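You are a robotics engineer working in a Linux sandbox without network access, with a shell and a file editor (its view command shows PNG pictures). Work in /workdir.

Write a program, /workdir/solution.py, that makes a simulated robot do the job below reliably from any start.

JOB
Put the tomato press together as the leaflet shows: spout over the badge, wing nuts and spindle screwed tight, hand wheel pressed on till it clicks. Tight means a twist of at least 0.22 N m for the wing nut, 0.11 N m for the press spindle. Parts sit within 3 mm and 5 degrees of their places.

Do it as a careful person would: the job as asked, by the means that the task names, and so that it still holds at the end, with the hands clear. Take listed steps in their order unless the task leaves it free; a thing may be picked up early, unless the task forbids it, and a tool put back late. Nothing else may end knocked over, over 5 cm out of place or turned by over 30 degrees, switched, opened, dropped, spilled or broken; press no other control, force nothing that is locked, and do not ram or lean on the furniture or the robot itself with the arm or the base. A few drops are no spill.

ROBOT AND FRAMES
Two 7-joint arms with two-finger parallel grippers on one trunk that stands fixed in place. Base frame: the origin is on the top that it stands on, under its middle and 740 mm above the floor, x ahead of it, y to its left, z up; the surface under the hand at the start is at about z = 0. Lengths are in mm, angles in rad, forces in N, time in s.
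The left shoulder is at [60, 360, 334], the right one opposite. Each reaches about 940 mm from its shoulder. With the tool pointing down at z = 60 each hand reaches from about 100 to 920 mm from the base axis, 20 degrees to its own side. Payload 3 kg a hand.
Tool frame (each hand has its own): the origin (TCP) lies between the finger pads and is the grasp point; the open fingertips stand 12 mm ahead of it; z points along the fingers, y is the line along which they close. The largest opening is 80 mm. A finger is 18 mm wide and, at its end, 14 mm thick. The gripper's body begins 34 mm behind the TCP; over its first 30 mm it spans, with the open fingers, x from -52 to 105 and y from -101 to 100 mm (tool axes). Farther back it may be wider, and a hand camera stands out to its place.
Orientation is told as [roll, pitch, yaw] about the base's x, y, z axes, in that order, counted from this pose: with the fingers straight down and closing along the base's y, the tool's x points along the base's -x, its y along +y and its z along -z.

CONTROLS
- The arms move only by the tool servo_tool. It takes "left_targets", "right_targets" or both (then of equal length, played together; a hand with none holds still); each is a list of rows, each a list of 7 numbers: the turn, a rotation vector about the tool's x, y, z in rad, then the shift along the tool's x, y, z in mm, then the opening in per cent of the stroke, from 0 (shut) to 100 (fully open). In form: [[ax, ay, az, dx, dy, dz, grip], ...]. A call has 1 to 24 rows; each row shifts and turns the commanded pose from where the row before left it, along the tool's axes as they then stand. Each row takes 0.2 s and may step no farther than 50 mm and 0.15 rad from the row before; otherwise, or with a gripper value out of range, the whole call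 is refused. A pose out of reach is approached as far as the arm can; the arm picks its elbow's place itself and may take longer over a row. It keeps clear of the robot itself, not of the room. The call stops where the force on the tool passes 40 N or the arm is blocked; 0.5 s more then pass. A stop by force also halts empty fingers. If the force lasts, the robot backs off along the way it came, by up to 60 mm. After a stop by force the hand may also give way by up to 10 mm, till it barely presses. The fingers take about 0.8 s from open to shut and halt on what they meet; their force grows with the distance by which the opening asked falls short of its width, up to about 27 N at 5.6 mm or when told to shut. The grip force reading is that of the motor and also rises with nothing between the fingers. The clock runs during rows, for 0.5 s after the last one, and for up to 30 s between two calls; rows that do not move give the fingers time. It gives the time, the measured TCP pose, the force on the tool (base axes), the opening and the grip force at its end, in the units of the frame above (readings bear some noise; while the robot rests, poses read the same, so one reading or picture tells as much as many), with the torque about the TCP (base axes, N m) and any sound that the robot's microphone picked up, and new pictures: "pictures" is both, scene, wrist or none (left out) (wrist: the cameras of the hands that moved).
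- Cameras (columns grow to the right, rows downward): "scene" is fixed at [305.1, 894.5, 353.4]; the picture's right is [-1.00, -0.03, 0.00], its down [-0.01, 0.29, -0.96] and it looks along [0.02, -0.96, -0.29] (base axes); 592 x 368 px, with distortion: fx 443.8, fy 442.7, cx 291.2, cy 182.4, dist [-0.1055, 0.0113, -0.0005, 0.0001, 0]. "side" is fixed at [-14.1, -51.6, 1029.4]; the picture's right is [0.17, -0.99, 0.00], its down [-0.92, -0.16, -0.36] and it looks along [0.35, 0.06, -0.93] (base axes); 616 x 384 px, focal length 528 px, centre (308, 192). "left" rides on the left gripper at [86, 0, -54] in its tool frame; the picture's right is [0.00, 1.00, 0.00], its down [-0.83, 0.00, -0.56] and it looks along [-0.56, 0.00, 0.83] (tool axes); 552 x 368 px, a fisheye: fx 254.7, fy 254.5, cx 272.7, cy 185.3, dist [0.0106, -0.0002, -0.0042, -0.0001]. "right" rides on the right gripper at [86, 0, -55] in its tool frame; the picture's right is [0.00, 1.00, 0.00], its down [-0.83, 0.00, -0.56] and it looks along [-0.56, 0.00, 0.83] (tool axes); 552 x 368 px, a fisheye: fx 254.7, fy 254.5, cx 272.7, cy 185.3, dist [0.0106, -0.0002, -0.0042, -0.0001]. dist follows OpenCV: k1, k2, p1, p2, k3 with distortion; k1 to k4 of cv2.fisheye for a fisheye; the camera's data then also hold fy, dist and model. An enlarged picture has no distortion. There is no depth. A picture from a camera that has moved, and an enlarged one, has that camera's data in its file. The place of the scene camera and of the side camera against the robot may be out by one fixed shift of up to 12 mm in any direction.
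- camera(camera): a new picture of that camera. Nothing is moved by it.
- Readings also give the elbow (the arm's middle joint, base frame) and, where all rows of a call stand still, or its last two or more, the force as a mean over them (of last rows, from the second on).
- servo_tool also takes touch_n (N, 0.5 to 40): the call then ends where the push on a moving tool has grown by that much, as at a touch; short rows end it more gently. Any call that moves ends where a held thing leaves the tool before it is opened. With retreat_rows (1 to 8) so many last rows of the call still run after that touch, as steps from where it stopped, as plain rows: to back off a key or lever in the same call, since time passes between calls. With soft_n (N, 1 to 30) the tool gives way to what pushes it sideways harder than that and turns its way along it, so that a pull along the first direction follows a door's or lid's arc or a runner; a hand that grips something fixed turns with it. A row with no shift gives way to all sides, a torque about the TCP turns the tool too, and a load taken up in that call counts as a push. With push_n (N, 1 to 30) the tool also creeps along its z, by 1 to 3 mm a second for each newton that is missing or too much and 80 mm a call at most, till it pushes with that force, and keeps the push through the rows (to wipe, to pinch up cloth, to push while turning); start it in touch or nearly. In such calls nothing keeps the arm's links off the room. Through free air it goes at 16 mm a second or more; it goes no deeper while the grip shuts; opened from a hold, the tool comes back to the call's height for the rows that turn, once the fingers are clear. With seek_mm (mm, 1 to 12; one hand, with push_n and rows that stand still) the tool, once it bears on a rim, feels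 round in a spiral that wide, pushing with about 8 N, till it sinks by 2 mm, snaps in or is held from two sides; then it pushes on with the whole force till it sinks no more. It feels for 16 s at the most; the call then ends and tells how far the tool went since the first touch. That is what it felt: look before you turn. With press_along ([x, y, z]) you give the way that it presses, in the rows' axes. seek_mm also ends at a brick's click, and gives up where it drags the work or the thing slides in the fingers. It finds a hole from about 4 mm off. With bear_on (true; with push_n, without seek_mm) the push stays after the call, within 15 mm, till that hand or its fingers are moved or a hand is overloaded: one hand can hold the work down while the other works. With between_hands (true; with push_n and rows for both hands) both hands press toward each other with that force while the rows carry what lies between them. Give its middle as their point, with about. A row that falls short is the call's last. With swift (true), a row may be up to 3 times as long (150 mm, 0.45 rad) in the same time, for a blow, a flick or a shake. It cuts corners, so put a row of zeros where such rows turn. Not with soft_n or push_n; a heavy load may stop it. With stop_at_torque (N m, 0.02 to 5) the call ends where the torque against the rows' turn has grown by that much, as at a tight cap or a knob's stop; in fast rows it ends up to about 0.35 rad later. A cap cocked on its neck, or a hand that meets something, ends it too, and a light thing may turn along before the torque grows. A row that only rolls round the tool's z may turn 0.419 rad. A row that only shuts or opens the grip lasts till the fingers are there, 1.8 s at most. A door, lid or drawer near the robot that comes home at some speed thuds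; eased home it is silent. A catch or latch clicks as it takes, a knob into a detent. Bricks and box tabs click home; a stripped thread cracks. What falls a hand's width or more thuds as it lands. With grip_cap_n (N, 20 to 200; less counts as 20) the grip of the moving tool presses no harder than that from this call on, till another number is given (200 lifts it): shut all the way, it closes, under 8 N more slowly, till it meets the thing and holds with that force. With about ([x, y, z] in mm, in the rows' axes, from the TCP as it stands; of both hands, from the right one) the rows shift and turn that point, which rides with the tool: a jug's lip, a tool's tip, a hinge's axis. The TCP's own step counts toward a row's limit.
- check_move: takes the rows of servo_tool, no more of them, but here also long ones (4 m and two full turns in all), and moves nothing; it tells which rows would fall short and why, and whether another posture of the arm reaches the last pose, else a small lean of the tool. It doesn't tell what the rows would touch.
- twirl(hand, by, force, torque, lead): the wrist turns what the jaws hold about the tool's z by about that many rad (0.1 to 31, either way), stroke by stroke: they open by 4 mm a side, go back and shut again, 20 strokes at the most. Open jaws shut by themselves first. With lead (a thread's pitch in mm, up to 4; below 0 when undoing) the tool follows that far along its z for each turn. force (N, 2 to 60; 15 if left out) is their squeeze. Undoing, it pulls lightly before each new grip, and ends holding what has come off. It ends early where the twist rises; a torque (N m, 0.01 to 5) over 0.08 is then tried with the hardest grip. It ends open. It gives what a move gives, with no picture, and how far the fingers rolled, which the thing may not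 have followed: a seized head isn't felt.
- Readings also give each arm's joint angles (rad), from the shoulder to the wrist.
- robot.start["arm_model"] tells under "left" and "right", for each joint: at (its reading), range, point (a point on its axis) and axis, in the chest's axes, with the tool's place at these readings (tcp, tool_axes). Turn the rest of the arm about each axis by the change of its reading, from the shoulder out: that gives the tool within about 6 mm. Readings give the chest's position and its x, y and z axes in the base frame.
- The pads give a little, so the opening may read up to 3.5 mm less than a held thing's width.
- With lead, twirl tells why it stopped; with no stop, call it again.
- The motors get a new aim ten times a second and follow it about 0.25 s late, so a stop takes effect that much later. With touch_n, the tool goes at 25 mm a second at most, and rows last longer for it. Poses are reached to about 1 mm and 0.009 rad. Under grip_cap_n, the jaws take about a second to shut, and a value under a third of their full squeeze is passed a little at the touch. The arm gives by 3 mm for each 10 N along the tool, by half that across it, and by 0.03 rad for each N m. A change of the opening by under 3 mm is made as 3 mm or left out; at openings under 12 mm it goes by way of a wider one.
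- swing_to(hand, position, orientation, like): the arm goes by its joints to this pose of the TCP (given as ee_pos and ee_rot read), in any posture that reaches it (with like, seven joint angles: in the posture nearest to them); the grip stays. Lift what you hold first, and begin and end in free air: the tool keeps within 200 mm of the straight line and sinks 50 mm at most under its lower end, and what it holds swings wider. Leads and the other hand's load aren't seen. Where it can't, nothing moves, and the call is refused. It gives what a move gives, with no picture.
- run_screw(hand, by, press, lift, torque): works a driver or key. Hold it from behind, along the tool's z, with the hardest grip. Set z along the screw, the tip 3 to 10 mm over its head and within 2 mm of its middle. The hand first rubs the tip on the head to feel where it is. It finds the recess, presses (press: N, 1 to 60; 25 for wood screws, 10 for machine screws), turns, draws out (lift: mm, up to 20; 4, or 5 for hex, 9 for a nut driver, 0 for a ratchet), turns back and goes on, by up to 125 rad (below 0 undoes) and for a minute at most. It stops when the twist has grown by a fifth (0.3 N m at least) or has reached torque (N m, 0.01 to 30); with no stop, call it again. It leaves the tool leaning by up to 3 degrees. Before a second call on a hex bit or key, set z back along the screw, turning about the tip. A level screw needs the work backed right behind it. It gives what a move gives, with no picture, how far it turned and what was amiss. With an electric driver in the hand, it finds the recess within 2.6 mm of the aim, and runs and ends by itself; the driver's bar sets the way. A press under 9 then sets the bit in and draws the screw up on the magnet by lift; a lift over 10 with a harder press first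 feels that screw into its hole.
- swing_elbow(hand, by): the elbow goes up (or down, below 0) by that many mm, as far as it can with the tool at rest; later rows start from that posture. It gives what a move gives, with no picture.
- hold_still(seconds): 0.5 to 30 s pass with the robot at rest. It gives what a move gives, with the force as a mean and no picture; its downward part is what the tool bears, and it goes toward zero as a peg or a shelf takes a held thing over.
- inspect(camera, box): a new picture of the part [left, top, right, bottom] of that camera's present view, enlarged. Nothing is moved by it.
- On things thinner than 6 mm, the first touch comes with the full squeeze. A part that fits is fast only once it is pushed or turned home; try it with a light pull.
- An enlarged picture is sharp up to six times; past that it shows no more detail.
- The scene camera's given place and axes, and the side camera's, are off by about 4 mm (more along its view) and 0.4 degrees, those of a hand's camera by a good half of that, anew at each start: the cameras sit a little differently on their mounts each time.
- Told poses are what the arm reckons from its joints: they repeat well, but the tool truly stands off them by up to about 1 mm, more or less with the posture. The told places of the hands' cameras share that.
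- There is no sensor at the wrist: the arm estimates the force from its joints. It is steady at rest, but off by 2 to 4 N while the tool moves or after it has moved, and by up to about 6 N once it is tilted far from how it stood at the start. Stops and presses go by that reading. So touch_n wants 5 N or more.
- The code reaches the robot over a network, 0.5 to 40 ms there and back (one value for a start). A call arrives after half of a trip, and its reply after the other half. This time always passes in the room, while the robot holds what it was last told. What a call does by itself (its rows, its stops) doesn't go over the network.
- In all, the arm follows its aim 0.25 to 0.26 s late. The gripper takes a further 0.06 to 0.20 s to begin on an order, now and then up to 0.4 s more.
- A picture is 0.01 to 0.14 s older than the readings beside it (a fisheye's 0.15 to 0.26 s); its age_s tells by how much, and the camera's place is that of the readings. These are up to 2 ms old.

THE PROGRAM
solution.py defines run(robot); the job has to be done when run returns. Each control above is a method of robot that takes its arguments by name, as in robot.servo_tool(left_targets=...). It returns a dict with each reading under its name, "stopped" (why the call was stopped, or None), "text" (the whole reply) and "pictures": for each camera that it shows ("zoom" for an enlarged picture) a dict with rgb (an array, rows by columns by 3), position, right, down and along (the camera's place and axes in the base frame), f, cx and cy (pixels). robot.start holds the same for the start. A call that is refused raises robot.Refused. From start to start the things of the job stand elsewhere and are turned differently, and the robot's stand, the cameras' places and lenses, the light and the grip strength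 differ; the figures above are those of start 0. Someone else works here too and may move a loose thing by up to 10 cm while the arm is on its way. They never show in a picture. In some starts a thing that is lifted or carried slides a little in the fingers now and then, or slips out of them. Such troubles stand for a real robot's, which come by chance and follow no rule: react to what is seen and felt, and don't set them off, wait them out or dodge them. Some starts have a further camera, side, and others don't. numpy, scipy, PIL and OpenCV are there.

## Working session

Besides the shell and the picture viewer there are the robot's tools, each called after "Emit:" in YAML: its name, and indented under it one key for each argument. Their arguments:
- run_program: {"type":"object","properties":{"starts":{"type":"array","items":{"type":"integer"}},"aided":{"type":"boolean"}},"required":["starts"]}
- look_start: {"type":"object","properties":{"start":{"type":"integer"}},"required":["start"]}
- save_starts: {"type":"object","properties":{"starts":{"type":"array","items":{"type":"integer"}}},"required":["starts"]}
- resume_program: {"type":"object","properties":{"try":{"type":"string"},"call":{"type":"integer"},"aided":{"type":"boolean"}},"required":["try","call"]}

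Start 0 reads:
t: 0.0
left_ee_pos: [542.4, 7.6, 349.5]
left_ee_rot: [0.0, 0.0, 0.0]
left_ft_force: [0.0, 0.0, 0.0]
left_torque: [0.0, 0.0, 0.0]
left_finger_gap: 80.0
left_finger_force: 0.0
left_joint angles: [0.567, 0.138, 0.068, 1.848, -0.01, 1.155, 0.639]
left_elbow: [161.8, 288.0, 636.1]
right_ee_pos: [513.7, -392.2, 296.8]
right_ee_rot: [0.0, 0.002, 0.0]
right_ft_force: [0.0, 0.0, 0.0]
right_torque: [0.0, 0.0, 0.0]
right_finger_gap: 80.0
right_finger_force: 0.0
right_joint angles: [-0.08, -0.236, 0.009, 2.428, 0.003, 0.951, -0.073]
right_elbow: [67.0, -360.1, 661.0]
chest position: [0.1, -0.0, 334.0]
chest axes: [[1.0, 0.0004, 0.0], [-0.0004, 1.0, 0.0], [0.0, 0.0, 1.0]]
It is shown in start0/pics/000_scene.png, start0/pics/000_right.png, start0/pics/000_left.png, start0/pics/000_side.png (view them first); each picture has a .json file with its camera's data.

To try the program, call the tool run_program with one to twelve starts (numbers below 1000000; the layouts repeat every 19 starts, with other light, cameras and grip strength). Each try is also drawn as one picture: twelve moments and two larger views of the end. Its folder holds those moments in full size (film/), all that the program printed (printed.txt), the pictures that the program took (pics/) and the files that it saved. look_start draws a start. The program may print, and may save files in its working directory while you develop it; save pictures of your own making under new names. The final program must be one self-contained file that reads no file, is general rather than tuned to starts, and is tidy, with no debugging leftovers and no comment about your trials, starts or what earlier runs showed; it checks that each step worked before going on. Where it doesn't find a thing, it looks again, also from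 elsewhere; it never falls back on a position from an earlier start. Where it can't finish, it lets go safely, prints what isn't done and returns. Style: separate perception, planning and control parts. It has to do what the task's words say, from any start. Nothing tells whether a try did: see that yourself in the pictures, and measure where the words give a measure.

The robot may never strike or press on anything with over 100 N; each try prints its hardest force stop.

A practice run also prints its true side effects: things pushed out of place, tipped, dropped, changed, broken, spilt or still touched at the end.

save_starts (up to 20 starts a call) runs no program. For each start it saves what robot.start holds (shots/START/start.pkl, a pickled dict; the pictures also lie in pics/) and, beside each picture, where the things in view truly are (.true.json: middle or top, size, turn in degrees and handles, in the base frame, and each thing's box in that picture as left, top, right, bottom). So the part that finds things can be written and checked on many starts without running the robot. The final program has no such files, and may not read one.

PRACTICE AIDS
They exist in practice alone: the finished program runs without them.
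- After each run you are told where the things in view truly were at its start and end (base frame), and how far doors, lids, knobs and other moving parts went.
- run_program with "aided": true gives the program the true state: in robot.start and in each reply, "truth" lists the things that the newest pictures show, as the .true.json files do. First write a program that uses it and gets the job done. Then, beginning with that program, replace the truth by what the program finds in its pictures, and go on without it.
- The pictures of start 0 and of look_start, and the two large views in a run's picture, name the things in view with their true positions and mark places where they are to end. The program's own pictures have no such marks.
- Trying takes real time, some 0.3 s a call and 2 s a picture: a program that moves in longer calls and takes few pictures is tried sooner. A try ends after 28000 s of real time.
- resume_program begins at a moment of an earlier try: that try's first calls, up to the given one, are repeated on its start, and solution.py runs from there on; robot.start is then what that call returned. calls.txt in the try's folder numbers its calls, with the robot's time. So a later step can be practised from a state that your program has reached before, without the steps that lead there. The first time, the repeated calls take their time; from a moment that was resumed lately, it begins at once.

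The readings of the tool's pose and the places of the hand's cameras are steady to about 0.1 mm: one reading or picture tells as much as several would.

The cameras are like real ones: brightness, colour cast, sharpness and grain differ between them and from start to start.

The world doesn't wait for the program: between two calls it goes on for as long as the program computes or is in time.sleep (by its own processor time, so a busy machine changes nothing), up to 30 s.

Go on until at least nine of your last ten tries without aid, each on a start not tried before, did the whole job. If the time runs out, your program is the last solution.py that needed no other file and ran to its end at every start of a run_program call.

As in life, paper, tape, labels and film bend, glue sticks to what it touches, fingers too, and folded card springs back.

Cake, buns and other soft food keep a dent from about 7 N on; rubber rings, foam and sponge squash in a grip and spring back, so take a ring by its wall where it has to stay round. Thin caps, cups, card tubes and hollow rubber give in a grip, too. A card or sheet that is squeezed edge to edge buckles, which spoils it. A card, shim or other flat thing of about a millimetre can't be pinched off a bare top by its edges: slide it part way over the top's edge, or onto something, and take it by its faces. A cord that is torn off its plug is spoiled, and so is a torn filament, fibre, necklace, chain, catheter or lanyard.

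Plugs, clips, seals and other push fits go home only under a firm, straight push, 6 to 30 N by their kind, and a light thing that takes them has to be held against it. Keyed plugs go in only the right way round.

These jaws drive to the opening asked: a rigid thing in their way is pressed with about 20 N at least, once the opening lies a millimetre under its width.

```bash
cd /workdir; ls -laR . | head -60; nproc; free -g; python3 -c "import cv2, scipy, numpy; print(cv2.__version__, scipy.__version__, numpy.__version__)"; pip list 2>/dev/null
```

```text
.:
total 16
drwxr-xr-x  4 agent agent 4096 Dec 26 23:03 .
drwxr-xr-x 22 root  root  4096 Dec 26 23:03 ..
drwxr-xr-x  2 agent agent 4096 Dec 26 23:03 pics
drwxr-xr-x  3 agent agent 4096 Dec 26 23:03 start0

./pics:
total 8
drwxr-xr-x 2 agent agent 4096 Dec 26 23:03 .
drwxr-xr-x 4 agent agent 4096 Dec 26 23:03 ..

./start0:
total 12
drwxr-xr-x 3 agent agent 4096 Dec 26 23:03 .
drwxr-xr-x 4 agent agent 4096 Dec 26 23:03 ..
drwxr-xr-x 2 agent agent 4096 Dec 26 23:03 pics

./start0/pics:
total 1244
drwxr-xr-x 2 agent agent   4096 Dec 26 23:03 .
drwxr-xr-x 3 agent agent   4096 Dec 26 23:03 ..
-rw-r--r-- 1 agent agent    266 Jan  1  1970 000_left.json
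-rw-r--r-- 1 agent agent 270430 Jan  1  1970 000_left.png
-rw-r--r-- 1 agent agent    272 Jan  1  1970 000_right.json
-rw-r--r-- 1 agent agent 271964 Jan  1  1970 000_right.png
-rw-r--r-- 1 agent agent    273 Jan  1  1970 000_scene.json
-rw-r--r-- 1 agent agent 291591 Jan  1  1970 000_scene.png
-rw-r--r-- 1 agent agent    195 Jan  1  1970 000_side.json
-rw-r--r-- 1 agent agent 402627 Jan  1  1970 000_side.png
2
               total        used        free      shared  buff/cache   available
Mem:               3           0           3           0           0           3
Swap:              0           0           0
4.12.0 1.16.1 2.3.5
```

View /workdir/start0/pics/000_scene.png

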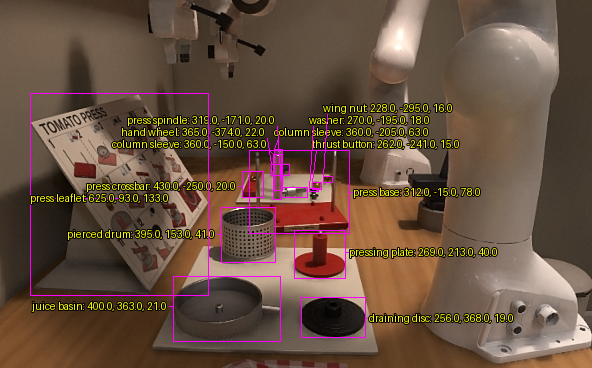

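View /workdir/start0/pics/000_side.png

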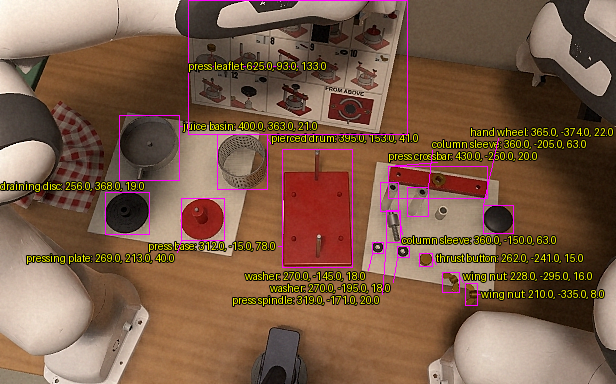

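View /workdir/start0/pics/000_left.png

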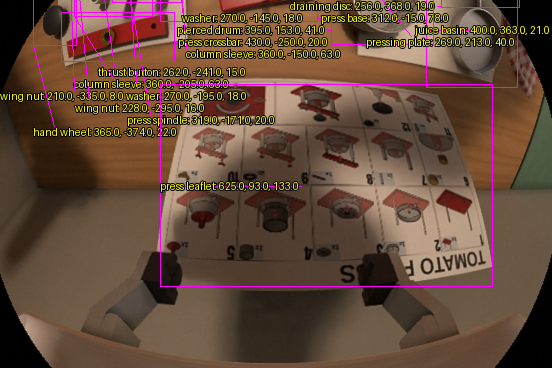

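View /workdir/start0/pics/000_right.png

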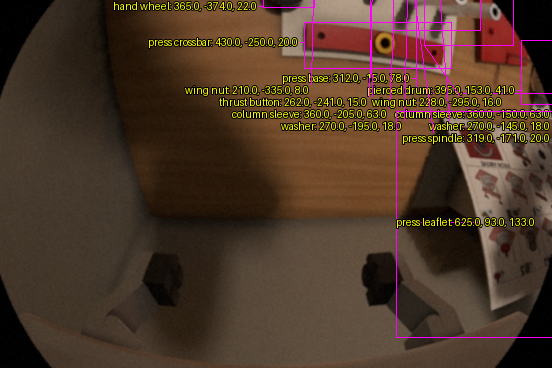

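Emit:
save_starts:
  starts: [0,1,2,3,4,5,6,7,8,9,10,11,12,13,14,15,16,17,18]

```text
shots/0: start.pkl, pics/000_scene.true.json, pics/000_right.true.json, pics/000_left.true.json, pics/000_side.true.json
shots/1: start.pkl, pics/000_scene.true.json, pics/000_right.true.json, pics/000_left.true.json, pics/000_side.true.json
shots/2: start.pkl, pics/000_scene.true.json, pics/000_right.true.json, pics/000_left.true.json, pics/000_side.true.json
shots/3: start.pkl, pics/000_scene.true.json, pics/000_right.true.json, pics/000_left.true.json, pics/000_side.true.json
shots/4: start.pkl, pics/000_scene.true.json, pics/000_right.true.json, pics/000_left.true.json, pics/000_side.true.json
shots/5: start.pkl, pics/000_scene.true.json, pics/000_right.true.json, pics/000_left.true.json, pics/000_side.true.json
shots/6: start.pkl, pics/000_scene.true.json, pics/000_right.true.json, pics/000_left.true.json, pics/000_side.true.json
shots/7: start.pkl, pics/000_scene.true.json, pics/000_right.true.json, pics/000_left.true.json, pics/000_side.true.json
shots/8: start.pkl, pics/000_scene.true.json, pics/000_right.true.json, pics/000_left.true.json, pics/000_side.true.json
shots/9: start.pkl, pics/000_scene.true.json, pics/000_right.true.json, pics/000_left.true.json, pics/000_side.true.json
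shots/10: start.pkl, pics/000_scene.true.json, pics/000_right.true.json, pics/000_left.true.json, pics/000_side.true.json
shots/11: start.pkl, pics/000_scene.true.json, pics/000_right.true.json, pics/000_left.true.json, pics/000_side.true.json
shots/12: start.pkl, pics/000_scene.true.json, pics/000_right.true.json, pics/000_left.true.json, pics/000_side.true.json
shots/13: start.pkl, pics/000_scene.true.json, pics/000_right.true.json, pics/000_left.true.json, pics/000_side.true.json
shots/14: start.pkl, pics/000_scene.true.json, pics/000_right.true.json, pics/000_left.true.json, pics/000_side.true.json
shots/15: start.pkl, pics/000_scene.true.json, pics/000_right.true.json, pics/000_left.true.json, pics/000_side.true.json
shots/16: start.pkl, pics/000_scene.true.json, pics/000_right.true.json, pics/000_left.true.json, pics/000_side.true.json
shots/17: start.pkl, pics/000_scene.true.json, pics/000_right.true.json, pics/000_left.true.json, pics/000_side.true.json
shots/18: start.pkl, pics/000_scene.true.json, pics/000_right.true.json, pics/000_left.true.json, pics/000_side.true.json
```

```bash
cd /workdir; cat start0/pics/*.json; python3 --version; python3 -m pip list 2>/dev/null; python3 -c "import matplotlib; print(matplotlib.__version__)"; which gcc g++
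```

```text
{"position": [456.2, 7.7, 403.4], "right": [-0.0014, 1.0, 0.0002], "down": [0.8262, 0.001, 0.5635], "along": [0.5635, 0.001, -0.8262], "f": 254.7, "cx": 272.7, "cy": 185.3, "fy": 254.5, "dist": [0.0106, -0.0002, -0.0042, -0.0001], "model": "fisheye", "age_s": 0.245}{"position": [427.4, -392.9, 349.9], "right": [-0.0006, 1.0, 0.0009], "down": [0.8266, -0.0001, 0.5628], "along": [0.5628, 0.0011, -0.8266], "f": 254.7, "cx": 272.7, "cy": 185.3, "fy": 254.5, "dist": [0.0106, -0.0002, -0.0042, -0.0001], "model": "fisheye", "age_s": 0.239}{"position": [305.1, 894.5, 353.4], "right": [-0.9997, -0.0258, 0.0], "down": [-0.0074, 0.2859, -0.9582], "along": [0.0247, -0.9579, -0.286], "f": 443.8, "cx": 291.2, "cy": 182.4, "fy": 442.7, "dist": [-0.1055, 0.0113, -0.0005, 0.0001, 0], "model": "radial", "age_s": 0.03}{"position": [-14.1, -51.6, 1029.4], "right": [0.1713, -0.9852, 0.0], "down": [-0.9194, -0.1599, -0.3593], "along": [0.354, 0.0616, -0.9332], "f": 527.5, "cx": 308.0, "cy": 192.0, "age_s": 0.023}Python 3.13.15Traceback (most recent call last):
  File "<string>", line 1, in <module>
    import matplotlib; print(matplotlib.__version__)
    ^^^^^^^^^^^^^^^^^
ModuleNotFoundError: No module named 'matplotlib'
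which: no gcc in (/usr/local/sbin:/usr/local/bin:/usr/sbin:/usr/bin:/sbin:/bin)
which: no g++ in (/usr/local/sbin:/usr/local/bin:/usr/sbin:/usr/bin:/sbin:/bin)
```

```bash
cd /workdir; cat shots/0/pics/000_side.true.json; echo; python3 -c "
import pickle
s=pickle.load(open('shots/0/start.pkl','rb'))
for k,v in s.items():
    if k=='pictures':
        for c,p in v.items(): print(c,{a:(b if a!='rgb' else b.shape) for a,b in p.items()})
    else: print(k,repr(v))
"
```

```text
{"time_s": 0.0, "things": [{"name": "press base", "centre": [312.0, -15.0, 78.0], "size": [200.0, 138.0, 156.0], "yaw": -170.0, "tilt": 0, "foot_top_z": [0.0, 156.0], "box": [282, 149, 352, 267]}, {"name": "juice basin", "centre": [400.0, 363.0, 21.0], "size": [120.0, 144.0, 26.0], "yaw": -90.0, "tilt": 0, "foot_top_z": [8.0, 34.0], "box": [119, 115, 179, 180]}, {"name": "draining disc", "centre": [256.0, 368.0, 19.0], "size": [87.0, 87.0, 22.0], "yaw": -90.0, "tilt": 0, "foot_top_z": [8.0, 30.0], "box": [105, 192, 149, 234]}, {"name": "pierced drum", "centre": [395.0, 153.0, 41.0], "size": [96.0, 96.0, 66.0], "yaw": -177.0, "tilt": 0, "foot_top_z": [8.0, 74.0], "box": [217, 134, 267, 189]}, {"name": "pressing plate", "centre": [269.0, 213.0, 40.0], "size": [87.0, 87.0, 64.0], "yaw": -90.0, "tilt": 0, "foot_top_z": [8.0, 72.0], "box": [181, 198, 224, 240]}, {"name": "thrust button", "centre": [262.0, -241.0, 15.0], "size": [24.0, 24.0, 14.0], "yaw": -120.0, "tilt": 0, "foot_top_z": [8.0, 22.0], "box": [419, 253, 432, 266]}, {"name": "press crossbar", "centre": [430.0, -250.0, 20.0], "size": [200.0, 32.0, 24.0], "yaw": -90.0, "tilt": 0, "foot_top_z": [8.0, 32.0], "box": [388, 166, 487, 198]}, {"name": "column sleeve", "centre": [360.0, -150.0, 63.0], "size": [20.0, 20.0, 110.0], "yaw": -90.0, "tilt":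 0, "foot_top_z": [8.0, 118.0], "box": [380, 182, 398, 211]}, {"name": "washer", "centre": [270.0, -145.0, 18.0], "size": [22.0, 22.0, 3.0], "yaw": -90.0, "tilt": 0, "foot_top_z": [16.0, 19.0], "box": [372, 242, 383, 253]}, {"name": "column sleeve", "centre": [360.0, -205.0, 63.0], "size": [20.0, 20.0, 110.0], "yaw": -90.0, "tilt": 0, "foot_top_z": [8.0, 118.0], "box": [407, 187, 428, 216]}, {"name": "washer", "centre": [270.0, -195.0, 18.0], "size": [22.0, 22.0, 3.0], "yaw": -90.0, "tilt": 0, "foot_top_z": [16.0, 19.0], "box": [397, 246, 409, 257]}, {"name": "wing nut", "centre": [210.0, -335.0, 8.0], "size": [42.0, 16.0, 21.0], "yaw": -170.0, "tilt": 90, "foot_top_z": [-6.0, 21.0], "box": [465, 283, 477, 305]}, {"name": "wing nut", "centre": [228.0, -295.0, 16.0], "size": [42.0, 16.0, 21.0], "yaw": -136.0, "tilt": 90, "foot_top_z": [8.0, 24.0], "box": [442, 272, 459, 292]}, {"name": "press spindle", "centre": [319.0, -171.0, 20.0], "size": [24.0, 24.0, 65.0], "yaw": -158.0, "tilt": 90, "foot_top_z": [8.0, 32.0], "box": [386, 210, 400, 242]}, {"name": "hand wheel", "centre": [365.0, -374.0, 22.0], "size": [56.0, 56.0, 27.0], "yaw": 76.0, "tilt": 0, "foot_top_z": [8.0, 35.0], "box": [483, 205, 513, 233]}, {"name": "press leaflet", "centre": [625.0, 93.0, 133.0], "size": [420.0, 193.0, 265.0], "yaw": -91.0, "tilt": 0, "foot_top_z": [0.0, 265.0], "box": [188, 0, 407, 134]}]}
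stopped None
text 't: 0.0\nleft_ee_pos: [542.4, 7.6, 349.5]\nleft_ee_rot: [0.0, 0.0, 0.0]\nleft_ft_force: [0.0, 0.0, 0.0]\nleft_torque: [0.0, 0.0, 0.0]\nleft_finger_gap: 80.0\nleft_finger_force: 0.0\nleft_joint angles: [0.567, 0.138, 0.068, 1.848, -0.01, 1.155, 0.639]\nleft_elbow: [161.8, 288.0, 636.1]\nright_ee_pos: [513.7, -392.2, 296.8]\nright_ee_rot: [0.0, 0.002, 0.0]\nright_ft_force: [0.0, 0.0, 0.0]\nright_torque: [0.0, 0.0, 0.0]\nright_finger_gap: 80.0\nright_finger_force: 0.0\nright_joint angles: [-0.08, -0.236, 0.009, 2.428, 0.003, 0.951, -0.073]\nright_elbow: [67.0, -360.1, 661.0]\nchest position: [0.1, -0.0, 334.0]\nchest axes: [[1.0, 0.0004, 0.0], [-0.0004, 1.0, 0.0], [0.0, 0.0, 1.0]]'
t 0.0
left_ee_pos [542.4, 7.6, 349.5]
left_ee_rot [0.0, 0.0, 0.0]
left_ft_force [0.0, 0.0, 0.0]
left_torque [0.0, 0.0, 0.0]
left_finger_gap 80.0
left_finger_force 0.0
left_joint angles [0.567, 0.138, 0.068, 1.848, -0.01, 1.155, 0.639]
left_elbow [161.8, 288.0, 636.1]
right_ee_pos [513.7, -392.2, 296.8]
right_ee_rot [0.0, 0.002, 0.0]
right_ft_force [0.0, 0.0, 0.0]
right_torque [0.0, 0.0, 0.0]
right_finger_gap 80.0
right_finger_force 0.0
right_joint angles [-0.08, -0.236, 0.009, 2.428, 0.003, 0.951, -0.073]
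right_elbow [67.0, -360.1, 661.0]
chest position [0.1, -0.0, 334.0]
chest axes [[1.0, 0.0004, 0.0], [-0.0004, 1.0, 0.0], [0.0, 0.0, 1.0]]
scene {'position': array([305.1, 894.5, 353.4]), 'right': array([-0.9997, -0.0258,  0.    ]), 'down': array([-0.0074,  0.2859, -0.9582]), 'along': array([ 0.0247, -0.9579, -0.286 ]), 'f': 443.8, 'cx': 291.2, 'cy': 182.4, 'fy': 442.7, 'dist': array([-1.055e-01,  1.130e-02, -5.000e-04,  1.000e-04,  0.000e+00]), 'model': 'radial', 'age_s': 0.03, 'rgb': (368, 592, 3)}
right {'position': array([ 427.4, -392.9,  349.9]), 'right': array([-6.e-04,  1.e+00,  9.e-04]), 'down': array([ 8.266e-01, -1.000e-04,  5.628e-01]), 'along': array([ 0.5628,  0.0011, -0.8266]), 'f': 254.7, 'cx': 272.7, 'cy': 185.3, 'fy': 254.5, 'dist': array([ 0.0106, -0.0002, -0.0042, -0.0001]), 'model': 'fisheye', 'age_s': 0.239, 'rgb': (368, 552, 3)}
left {'position': array([456.2,   7.7, 403.4]), 'right': array([-1.4e-03,  1.0e+00,  2.0e-04]), 'down': array([0.8262, 0.001 , 0.5635]), 'along': array([ 0.5635,  0.001 , -0.8262]), 'f': 254.7, 'cx': 272.7, 'cy': 185.3, 'fy': 254.5, 'dist': array([ 0.0106, -0.0002, -0.0042, -0.0001]), 'model': 'fisheye', 'age_s': 0.245, 'rgb': (368, 552, 3)}
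side {'position': array([ -14.1,  -51.6, 1029.4]), 'right': array([ 0.1713, -0.9852,  0.    ]), 'down': array([-0.9194, -0.1599, -0.3593]), 'along': array([ 0.354 ,  0.0616, -0.9332]), 'f': 527.5, 'cx': 308.0, 'cy': 192.0, 'age_s': 0.023, 'rgb': (384, 616, 3)}
arm_model {'left': {'at': [0.56653, 0.13718, 0.06789, 1.84883, -0.0103, 1.15576, 0.63792], 'range': [[-2.86234, 2.86234], [-1.72788, 1.72788], [-2.86234, 2.86234], [0.10472, 3.03687], [-2.86234, 2.86234], [-0.57596, 3.12414], [-3.64774, 2.07694]], 'point': [[60.0, 360.0, 0.0], [60.0, 360.0, 0.0], [96.5, 336.8, 313.1], [162.3, 288.3, 301.8], [471.8, 59.9, 222.5], [471.8, 59.9, 222.5], [542.5, 7.5, 115.5]], 'axis': [[0.0, 0.0, -1.0], [0.5366, 0.8438, 0.0], [-0.1155, 0.0734, -0.9906], [0.5922, 0.8058, -0.0093], [-0.7352, 0.545, 0.4031], [0.5955, 0.8034, 0.0001], [-0.0001, 0.0, 1.0]], 'slides': [False, False, False, False, False, False, False], 'tcp': [542.5, 7.5, 15.5], 'tool_axes': [[-1.0, -0.0001, -0.0001], [-0.0001, 1.0, 0.0], [0.0001, 0.0, -1.0]]}, 'right': {'at': [-0.08081, -0.23527, 0.00942, 2.4274, 0.00297, 0.95051, -0.07295], 'range': [[-2.86234, 2.86234], [-1.72788, 1.72788], [-2.86234, 2.86234], [0.10472, 3.03687], [-2.86234, 2.86234], [-0.57596, 3.12414], [-3.64774, 2.07694]], 'point': [[60.0, -360.0, 0.0], [60.0, -360.0, 0.0], [-13.4, -354.1, 307.3], [66.6, -359.8, 326.6], [425.9, -385.9, 170.1], [425.9, -385.9, 170.1], [513.6, -392.3, 63.0]], 'axis': [[0.0, 0.0, 1.0], [0.0807, 0.9967, 0.0], [-0.2323, 0.0188, 0.9725], [0.0716, 0.9974, -0.0022], [0.8109, -0.0595, -0.5822], [0.0733, 0.9973, 0.0002], [-0.0011, 0.0003, -1.0]], 'slides': [False, False, False, False, False, False, False], 'tcp': [513.5, -392.3, -37.0], 'tool_axes': [[-1.0, 0.0005, 0.0011], [0.0005, 1.0, 0.0003], [-0.0011, 0.0003, -1.0]]}}
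```

```bash
cd /workdir; cat > tab.py <<'E'
import json,glob,pickle,sys,os
for s in sorted(os.listdir('shots'),key=int):
    st=pickle.load(open(f'shots/{s}/start.pkl','rb'))
    best=max((json.load(open(f))['things'] for f in glob.glob(f'shots/{s}/pics/*.true.json')),key=len)
    print('==',s,list(st['pictures']),st['left_ee_pos'],st['right_ee_pos'],st['chest position'],st['chest axes'][0],st['pictures']['scene']['position'])
    print('  ','; '.join(f"{t['name'].split()[-1]} {[int(v) for v in t['centre']]} y{t['yaw']:.0f} t{t['tilt']}" for t in best))
E
python3 tab.py
```

```text
== 0 ['scene', 'right', 'left', 'side'] [542.4, 7.6, 349.5] [513.7, -392.2, 296.8] [0.1, -0.0, 334.0] [1.0, 0.0004, 0.0] [305.1 894.5 353.4]
   base [312, -15, 78] y-170 t0; basin [400, 363, 21] y-90 t0; disc [256, 368, 19] y-90 t0; drum [395, 153, 41] y-177 t0; plate [269, 213, 40] y-90 t0; button [262, -241, 15] y-120 t0; crossbar [430, -250, 20] y-90 t0; sleeve [360, -150, 63] y-90 t0; washer [270, -145, 18] y-90 t0; sleeve [360, -205, 63] y-90 t0; washer [270, -195, 18] y-90 t0; nut [210, -335, 8] y-170 t90; nut [228, -295, 16] y-136 t90; spindle [319, -171, 20] y-158 t90; wheel [365, -374, 22] y76 t0; leaflet [625, 93, 133] y-91 t0
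== 1 ['scene', 'right', 'left', 'side'] [611.7, 273.8, 322.5] [556.1, -272.2, 306.1] [-0.0, 0.1, 334.0] [1.0, 0.0004, 0.0] [302.  942.5 364.5]
   base [241, 51, 78] y161 t0; basin [399, 408, 21] y-87 t0; disc [259, 391, 19] y12 t0; drum [422, 254, 41] y-87 t0; plate [277, 251, 40] y-87 t0; button [221, -258, 15] y68 t0; crossbar [419, -248, 20] y92 t0; sleeve [360, -100, 63] y-90 t0; washer [270, -95, 18] y-90 t0; sleeve [360, -155, 63] y-90 t0; washer [270, -145, 18] y-90 t0; nut [232, -165, 16] y-88 t90; nut [311, -84, 16] y92 t90; spindle [330, -247, 20] y38 t90; wheel [341, -317, 22] y88 t0; leaflet [611, 72, 133] y-91 t0
== 2 ['scene', 'right', 'left', 'side'] [624.1, 32.9, 309.8] [385.4, -380.7, 318.7] [0.0, -0.0, 334.0] [1.0, 0.0004, 0.0] [349.3 837.6 435.8]
   base [217, -16, 78] y-6 t0; basin [429, 303, 21] y-88 t0; disc [255, 338, 19] y-74 t0; drum [447, 152, 40] y-9 t9; plate [268, 216, 40] y-91 t0; button [271, -323, 15] y40 t0; crossbar [422, -227, 20] y83 t0; sleeve [360, -150, 63] y-90 t0; washer [270, -145, 18] y-90 t0; sleeve [360, -205, 63] y-90 t0; washer [270, -195, 18] y-90 t0; nut [346, -298, 16] y167 t90; nut [217, -311, 10] y79 t80; spindle [438, -383, 20] y-176 t88; wheel [368, -396, 18] y77 t42; leaflet [630, 26, 133] y-89 t0
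== 3 ['scene', 'right', 'left', 'side'] [606.8, 263.8, 280.7] [599.8, -270.5, 343.7] [-0.1, -0.2, 334.0] [1.0, 0.0, 0.0] [ 16.2 940.5 330.1]
   base [245, 57, 78] y165 t0; basin [454, 403, 21] y-78 t0; disc [259, 405, 19] y-87 t0; drum [425, 254, 41] y-87 t0; plate [278, 239, 40] y89 t0; button [234, -288, 15] y-14 t0; crossbar [439, -100, 20] y77 t0; sleeve [360, -100, 63] y-90 t0; washer [270, -95, 18] y-90 t0; sleeve [360, -155, 63] y-90 t0; washer [270, -145, 18] y-90 t0; nut [318, -167, 16] y73 t90; nut [446, -300, 16] y46 t90; spindle [245, -205, 20] y-86 t90; wheel [352, -288, 22] y-90 t0; leaflet [625, 40, 133] y-91 t0
== 4 ['scene', 'right', 'left', 'side'] [605.2, 198.3, 281.4] [523.6, -284.7, 274.3] [-0.1, -0.1, 334.1] [1.0, 0.0, 0.0] [ 345.  1254.   481.3]
   base [297, 57, 78] y-95 t0; basin [401, 410, 21] y-90 t0; disc [257, 415, 19] y-90 t0; drum [415, 255, 41] y-90 t0; plate [270, 260, 40] y-90 t0; button [205, -130, 12] y98 t90; crossbar [430, -200, 20] y-90 t0; sleeve [360, -100, 63] y-90 t0; washer [270, -95, 18] y-90 t0; sleeve [360, -155, 63] y-90 t0; washer [270, -145, 18] y-90 t0; nut [226, -172, 16] y0 t90; nut [310, -250, 16] y-136 t90; spindle [232, -210, 20] y-165 t90; wheel [337, -328, 22] y-112 t0; leaflet [614, 76, 133] y-95 t0
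== 5 ['scene', 'right', 'left', 'side'] [552.6, 91.5, 273.8] [502.6, -276.8, 282.5] [-0.1, 0.0, 334.0] [1.0, 0.0, 0.0] [-90.7   7.3 881.8]
   base [278, 57, 78] y-18 t0; basin [472, 378, 21] y91 t0; disc [257, 415, 19] y-90 t0; drum [387, 235, 41] y-79 t0; plate [270, 260, 40] y-90 t0; button [290, -320, 15] y16 t0; crossbar [471, -257, 18] y-80 t11; sleeve [360, -100, 63] y-90 t0; washer [270, -95, 18] y-90 t0; sleeve [360, -155, 63] y-90 t0; washer [270, -145, 18] y-90 t0; nut [213, -117, 8] y57 t90; nut [252, -251, 16] y118 t90; spindle [310, -127, 20] y-148 t90; wheel [352, -288, 22] y-90 t0; leaflet [607, 78, 133] y-92 t0
== 6 ['scene', 'right', 'left', 'side'] [596.6, 33.7, 287.7] [479.4, -470.5, 280.7] [-0.1, 0.2, 333.9] [1.0, 0.0004, 0.0] [380.2 819.8 367.6]
   base [281, -49, 78] y-88 t0; basin [401, 310, 21] y-90 t0; disc [257, 315, 19] y-90 t0; drum [442, 127, 41] y-164 t0; plate [281, 157, 40] y-123 t0; button [238, -399, 15] y-177 t0; crossbar [430, -300, 20] y-90 t0; sleeve [360, -200, 63] y-90 t0; washer [270, -195, 18] y-90 t0; sleeve [360, -255, 63] y-90 t0; washer [270, -245, 18] y-90 t0; nut [437, -434, 9] y164 t81; nut [231, -347, 16] y35 t90; spindle [232, -301, 20] y-18 t90; wheel [369, -445, 17] y86 t22; leaflet [629, -15, 133] y-89 t0
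== 7 ['scene', 'right', 'left', 'side'] [545.8, 125.2, 339.3] [621.0, -307.9, 330.9] [0.2, 0.1, 334.0] [1.0, 0.0004, 0.0] [311.  964.8 342.9]
   base [283, 59, 78] y-88 t0; basin [484, 405, 21] y106 t0; disc [301, 434, 19] y-63 t0; drum [436, 207, 41] y59 t0; plate [282, 279, 40] y-72 t0; button [249, -325, 15] y-126 t0; crossbar [441, -321, 20] y-101 t0; sleeve [360, -100, 63] y-90 t0; washer [270, -95, 18] y-90 t0; sleeve [360, -155, 63] y-90 t0; washer [270, -145, 18] y-90 t0; nut [315, -149, 16] y-75 t90; nut [418, -138, 16] y116 t90; spindle [246, -246, 20] y-41 t90; wheel [332, -346, 14] y-73 t0; leaflet [623, 26, 133] y-91 t0
== 8 ['scene', 'right', 'left', 'side'] [558.3, 208.9, 272.1] [510.6, -293.1, 327.1] [-0.0, -0.1, 333.9] [1.0, 0.0004, 0.0] [199.7 923.2 333.3]
   base [285, 65, 78] y-90 t0; basin [401, 410, 21] y-90 t0; disc [257, 415, 19] y-90 t0; drum [406, 245, 41] y-68 t0; plate [270, 260, 40] y-90 t0; button [336, -269, 15] y28 t0; crossbar [430, -200, 20] y-90 t0; sleeve [360, -100, 63] y-90 t0; washer [270, -95, 18] y-90 t0; sleeve [360, -155, 63] y-90 t0; washer [270, -145, 18] y-90 t0; nut [270, -200, 18] y0 t0; nut [208, -200, 8] y-8 t90; spindle [311, -114, 20] y152 t90; wheel [359, -345, 17] y-108 t21; leaflet [621, 104, 133] y-90 t0
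== 9 ['scene', 'right', 'left', 'side'] [557.9, -47.5, 280.1] [468.6, -481.3, 306.7] [0.1, 0.1, 333.8] [1.0, 0.0004, 0.0] [-93.2 -10.8 880. ]
   base [326, -50, 78] y3 t0; basin [440, 295, 21] y-26 t0; disc [257, 315, 19] y-90 t0; drum [440, 112, 41] y-60 t0; plate [270, 160, 40] y-90 t0; button [243, -392, 15] y-4 t0; crossbar [430, -300, 20] y-90 t0; sleeve [360, -200, 63] y-90 t0; washer [270, -195, 18] y-90 t0; sleeve [360, -255, 63] y-90 t0; washer [270, -245, 18] y-90 t0; nut [244, -314, 16] y-79 t90; nut [288, -359, 16] y-87 t90; spindle [416, -429, 20] y-151 t90; wheel [339, -450, 18] y28 t42; leaflet [615, -35, 133] y-90 t0
== 10 ['scene', 'right', 'left', 'side'] [513.5, 215.4, 289.6] [520.2, -207.2, 280.7] [-0.2, 0.0, 334.0] [1.0, 0.0, 0.0] [588.3 923.8 386.1]
   base [322, 112, 78] y-100 t0; basin [401, 460, 21] y-90 t0; disc [257, 465, 19] y-90 t0; drum [410, 332, 41] y84 t0; plate [259, 344, 40] y85 t0; button [207, -205, 12] y-114 t84; crossbar [430, -150, 20] y-90 t0; sleeve [360, -50, 63] y-90 t0; washer [270, -45, 18] y-90 t0; sleeve [360, -105, 63] y-90 t0; washer [270, -95, 18] y-90 t0; nut [295, -144, 16] y144 t90; nut [282, -270, 16] y-44 t90; spindle [233, -136, 20] y111 t90; wheel [360, -255, 22] y-33 t0; leaflet [628, 131, 133] y-89 t0
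== 11 ['scene', 'right', 'left', 'side'] [512.7, 269.4, 291.1] [485.0, -208.1, 293.5] [-0.1, -0.1, 334.2] [1.0, 0.0004, 0.0] [375.4 963.5 334.1]
   base [199, 116, 78] y94 t0; basin [351, 450, 21] y85 t0; disc [207, 465, 19] y-90 t0; drum [374, 321, 41] y-93 t0; plate [209, 295, 40] y121 t0; button [176, -209, 15] y118 t0; crossbar [380, -150, 20] y-90 t0; sleeve [310, -50, 63] y-90 t0; washer [220, -45, 18] y-90 t0; sleeve [310, -105, 63] y-90 t0; washer [220, -95, 18] y-90 t0; nut [176, -133, 16] y101 t90; nut [221, -163, 16] y120 t90; spindle [277, -191, 20] y-129 t90; wheel [296, -300, 18] y-46 t42; leaflet [566, 152, 133] y-92 t0
== 12 ['scene', 'right', 'left', 'side'] [560.2, 237.9, 352.2] [530.7, -252.1, 277.5] [-0.0, -0.1, 334.0] [1.0, 0.0004, 0.0] [351.6 904.1 421.3]
   base [231, 61, 78] y89 t0; basin [354, 390, 21] y-78 t0; disc [207, 415, 19] y-90 t0; drum [365, 255, 41] y-90 t0; plate [220, 260, 40] y-90 t0; button [189, -260, 15] y-6 t0; crossbar [393, -223, 20] y-78 t0; sleeve [310, -100, 63] y-90 t0; washer [220, -95, 18] y-90 t0; sleeve [310, -155, 63] y-90 t0; washer [220, -145, 18] y-90 t0; nut [279, -220, 16] y140 t90; nut [178, -130, 16] y-78 t90; spindle [391, -85, 20] y122 t90; wheel [295, -323, 22] y127 t0; leaflet [569, 137, 133] y-93 t0
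== 13 ['scene', 'right', 'left', 'side'] [543.3, 97.3, 337.8] [487.5, -390.6, 263.9] [-0.2, 0.1, 333.9] [1.0, 0.0004, 0.0] [460.5 861.7 436.8]
   base [303, 21, 78] y161 t0; basin [409, 362, 21] y79 t0; disc [207, 365, 19] y-90 t0; drum [384, 222, 41] y8 t0; plate [220, 210, 40] y-90 t0; button [173, -188, 15] y25 t0; crossbar [418, -212, 18] y-90 t25; sleeve [310, -150, 63] y-90 t0; washer [220, -145, 18] y-90 t0; sleeve [310, -205, 63] y-90 t0; washer [220, -195, 18] y-90 t0; nut [185, -251, 16] y23 t90; nut [238, -236, 16] y54 t90; spindle [367, -432, 12] y82 t90; wheel [210, -341, 22] y103 t0; leaflet [556, -85, 133] y-91 t0
== 14 ['scene', 'right', 'left', 'side'] [639.2, 189.7, 260.8] [548.8, -337.7, 317.8] [0.0, 0.0, 334.0] [1.0, 0.0, 0.0] [221.1 934.4 492.2]
   base [228, 75, 78] y-6 t0; basin [401, 410, 21] y-90 t0; disc [257, 415, 19] y-90 t0; drum [397, 254, 41] y-107 t0; plate [270, 260, 40] y-90 t0; button [262, -291, 15] y-47 t0; crossbar [430, -200, 20] y-90 t0; sleeve [360, -100, 63] y-90 t0; washer [270, -95, 18] y-90 t0; sleeve [360, -155, 63] y-90 t0; washer [270, -145, 18] y-90 t0; nut [455, -57, 7] y160 t121; nut [209, -248, 8] y-158 t90; spindle [223, -177, 20] y-172 t90; wheel [367, -290, 22] y-84 t0; leaflet [620, 135, 133] y-90 t0
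== 15 ['scene', 'right', 'left', 'side'] [555.4, 96.7, 333.9] [581.6, -357.5, 295.4] [-0.0, -0.0, 334.2] [1.0, 0.0, 0.0] [121. 934. 534.]
   base [227, 58, 78] y24 t0; basin [398, 419, 21] y-90 t0; disc [263, 408, 19] y-3 t0; drum [385, 244, 41] y-93 t0; plate [267, 269, 40] y-90 t0; button [229, -344, 12] y-7 t90; crossbar [445, -272, 20] y-69 t0; sleeve [360, -100, 63] y-90 t0; washer [270, -95, 18] y-90 t0; sleeve [360, -155, 63] y-90 t0; washer [270, -145, 18] y-90 t0; nut [243, -205, 16] y-98 t90; nut [269, -271, 16] y45 t90; spindle [315, -210, 20] y81 t90; wheel [341, -327, 22] y-98 t0; leaflet [608, 126, 133] y-90 t0
== 16 ['scene', 'right', 'left', 'side'] [523.5, 198.4, 273.6] [562.1, -304.6, 348.8] [0.1, 0.1, 334.3] [1.0, 0.0, 0.0] [ 16.7 948.6 393.6]
   base [218, 72, 78] y-17 t0; basin [475, 410, 21] y111 t0; disc [257, 415, 19] y-90 t0; drum [423, 199, 41] y-35 t0; plate [270, 260, 40] y-90 t0; button [211, -139, 11] y-69 t27; crossbar [469, -298, 18] y92 t19; sleeve [360, -100, 63] y-90 t0; washer [270, -95, 18] y-90 t0; sleeve [360, -155, 63] y-90 t0; washer [270, -145, 18] y-90 t0; nut [236, -215, 16] y110 t90; nut [223, -59, 8] y173 t132; spindle [293, -192, 20] y-64 t90; wheel [346, -313, 22] y-19 t0; leaflet [620, 40, 133] y-92 t0
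== 17 ['scene', 'right', 'left', 'side'] [580.0, 339.5, 258.1] [488.5, -180.0, 257.7] [-0.1, 0.0, 334.0] [1.0, 0.0, 0.0] [126.9 951.5 379.6]
   base [327, 112, 78] y88 t0; basin [453, 459, 21] y81 t0; disc [257, 465, 19] y-90 t0; drum [415, 305, 41] y-90 t0; plate [270, 310, 40] y-90 t0; button [251, -245, 15] y-97 t0; crossbar [423, -160, 20] y-97 t0; sleeve [366, -53, 63] y-97 t0; washer [277, -37, 18] y-97 t0; sleeve [359, -107, 63] y-97 t0; washer [271, -86, 18] y-97 t0; nut [293, -163, 16] y172 t90; nut [352, -15, 9] y-3 t82; spindle [369, -147, 20] y136 t90; wheel [308, -246, 22] y168 t0; leaflet [607, 126, 133] y-88 t0
== 18 ['scene', 'right', 'left', 'side'] [615.7, 246.8, 261.2] [582.7, -300.2, 283.2] [0.0, 0.1, 333.9] [1.0, 0.0, 0.0] [  5.6 898.6 387.2]
   base [295, 73, 78] y11 t0; basin [411, 415, 21] y-91 t0; disc [267, 423, 19] y-91 t0; drum [415, 245, 41] y-174 t0; plate [270, 247, 40] y-28 t0; button [324, -105, 15] y176 t0; crossbar [430, -200, 20] y-90 t0; sleeve [360, -100, 63] y-90 t0; washer [270, -95, 18] y-90 t0; sleeve [360, -155, 63] y-90 t0; washer [270, -145, 18] y-90 t0; nut [321, -154, 16] y-108 t90; nut [217, -248, 9] y72 t81; spindle [269, -264, 20] y8 t90; wheel [362, -289, 22] y0 t0; leaflet [621, 77, 133] y-90 t0
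```

```bash
cd /workdir; cat > mont.py <<'E'
import sys,cv2,numpy as np
def mont(files,cols,out,scale=1.0):
    ims=[cv2.imread(f) if isinstance(f,str) else f for f in files]
    ims=[cv2.resize(i,None,fx=scale,fy=scale,interpolation=cv2.INTER_AREA if scale<1 else cv2.INTER_CUBIC) for i in ims]
    h=max(i.shape[0] for i in ims);w=max(i.shape[1] for i in ims)
    rows=(len(ims)+cols-1)//cols
    M=np.zeros((rows*h,cols*w,3),np.uint8)
    for k,i in enumerate(ims):
        M[k//cols*h:k//cols*h+i.shape[0],k%cols*w:k%cols*w+i.shape[1]]=i
        if isinstance(files[k],str): cv2.putText(M,files[k][-30:],(k%cols*w+3,k//cols*h+12),0,0.4,(0,255,255),1)
    cv2.imwrite(out,M)
if __name__=='__main__':
    mont(sys.argv[4:],int(sys.argv[2]),sys.argv[1],float(sys.argv[3]))
E
mkdir -p v; python3 mont.py v/a.png 3 1 shots/{1,2,3,4,5,6,7,8,9}/pics/000_scene.png; ls shots/1/pics
```

```text
000_left.json
000_left.png
000_left.true.json
000_right.json
000_right.png
000_right.true.json
000_scene.json
000_scene.png
000_scene.true.json
000_side.json
000_side.png
000_side.true.json
```

View /workdir/v/a.png

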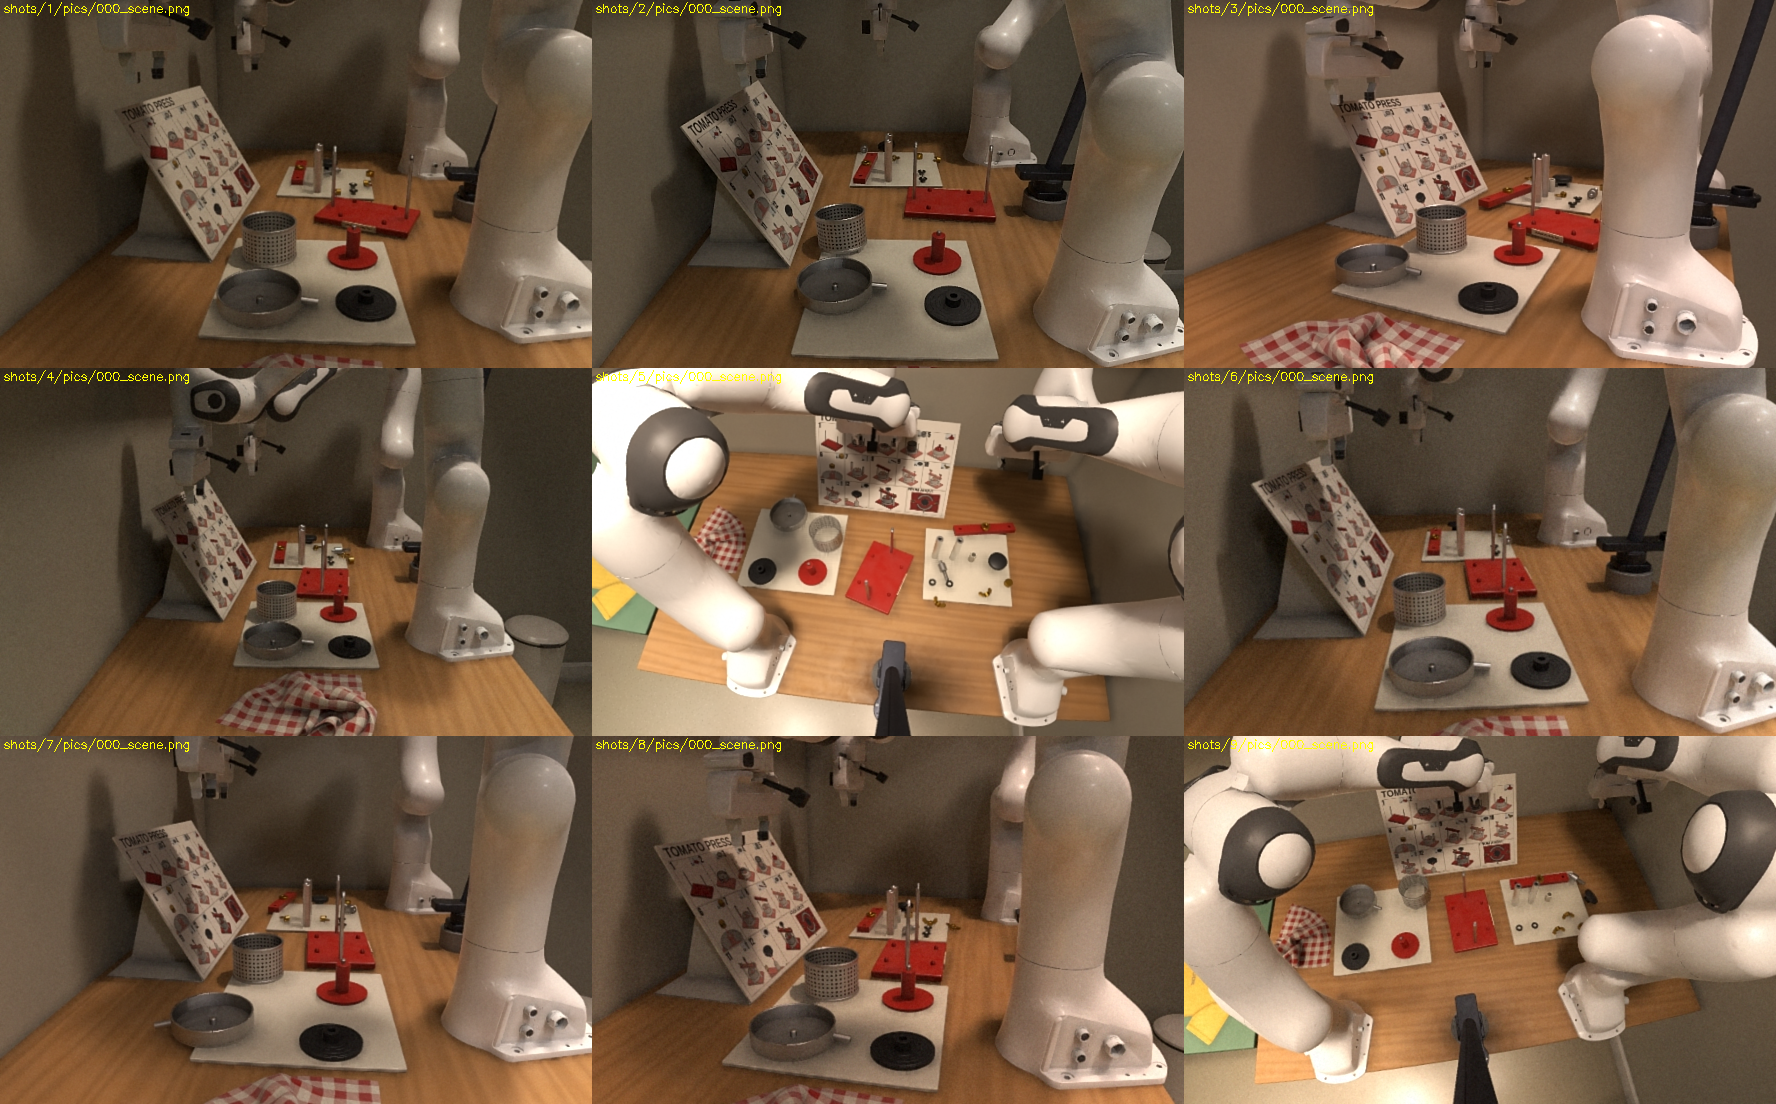

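```bash
cd /workdir; mkdir -p dev; cat > dev/lib0.py <<'E'
import numpy as np, cv2, math, pickle
from scipy.spatial.transform import Rotation as Rot
R0=np.diag([-1.,1,-1])
def rpy(r): return Rot.from_euler('xyz',r).as_matrix()@R0
def Rz(a): return Rot.from_euler('z',a).as_matrix()
def Ry(a): return Rot.from_euler('y',a).as_matrix()
def Rx(a): return Rot.from_euler('x',a).as_matrix()
class Arm:
    def __init__(s,robot,name):
        s.r=robot;s.n=name;s.last=robot.start;s.grip=robot.start[name+'_finger_gap']/0.8
        s.p=np.array(robot.start[name+'_ee_pos']);s.R=rpy(robot.start[name+'_ee_rot'])
    def upd(s,r):
        s.last=r;s.p=np.array(r[s.n+'_ee_pos']);s.R=rpy(r[s.n+'_ee_rot'])
    def rows(s,p,R,step=45,ang=0.14):
        rv=Rot.from_matrix(s.R.T@R).as_rotvec()
        n=int(max(1,math.ceil(np.linalg.norm(p-s.p)/step),math.ceil(np.linalg.norm(rv)/ang)))
        out=[];Rc=s.R.copy()
        for i in range(n):
            out.append(list(rv/n)+list(Rc.T@(p-s.p)/n)+[s.grip]);Rc=Rc@Rot.from_rotvec(rv/n).as_matrix()
        return out
    def go(s,p,R=None,step=45,ang=0.14,**kw):
        p=np.array(p,float);R=s.R if R is None else R
        rows=s.rows(p,R,step,ang)
        for i in range(0,len(rows),24):
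            r=s.r.servo_tool(**{s.n+'_targets':rows[i:i+24]},**kw);s.upd(r)
            if r['stopped']: print('stopped',r['stopped']);break
        return r
def proj(c,P):
    d=np.atleast_2d(P)-c['position'];X=np.stack([d@c['right'],d@c['down'],d@c['along']],-1)
    fy=c.get('fy',c['f'])
    if c.get('model')=='fisheye':
        r=np.hypot(X[:,0],X[:,1]);t=np.arctan2(r,X[:,2]);k=c['dist']
        td=t*(1+k[0]*t**2+k[1]*t**4+k[2]*t**6+k[3]*t**8);x=X[:,:2]*(td/np.maximum(r,1e-9))[:,None]
    else: x=X[:,:2]/X[:,2:]
    return x*[c['f'],fy]+[c['cx'],c['cy']]
def zoom(robot,cam,c,P,rad):
    u=proj(c,P)[0];h=rad*c['f']/np.linalg.norm(np.array(P)-c['position'])
    box=[max(0,u[0]-h*1.5),max(0,u[1]-h),min(552,u[0]+h*1.5),min(368,u[1]+h)]
    return robot.inspect(camera=cam,box=[int(b) for b in box])
E
cat dev/lib0.py > solution.py; cat >> solution.py <<'E'
def run(robot):
    L=Arm(robot,'left');Rr=Arm(robot,'right')
    T={t['name']:t for t in robot.start['truth']}
    r=L.go([470,93,290],Ry(-0.35)@R0,pictures='wrist')
    print(r['text'])
    c=r['pictures']['left']
    for bx in ([60,0,300,160],[260,0,500,160],[60,130,300,290],[260,130,500,290]):
        r=robot.inspect(camera='left',box=bx)
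    print(r['text'],{k:v for k,v in r['pictures']['zoom'].items() if k!='rgb'},r['pictures']['zoom']['rgb'].shape)
E
```

```text
(no output)
```

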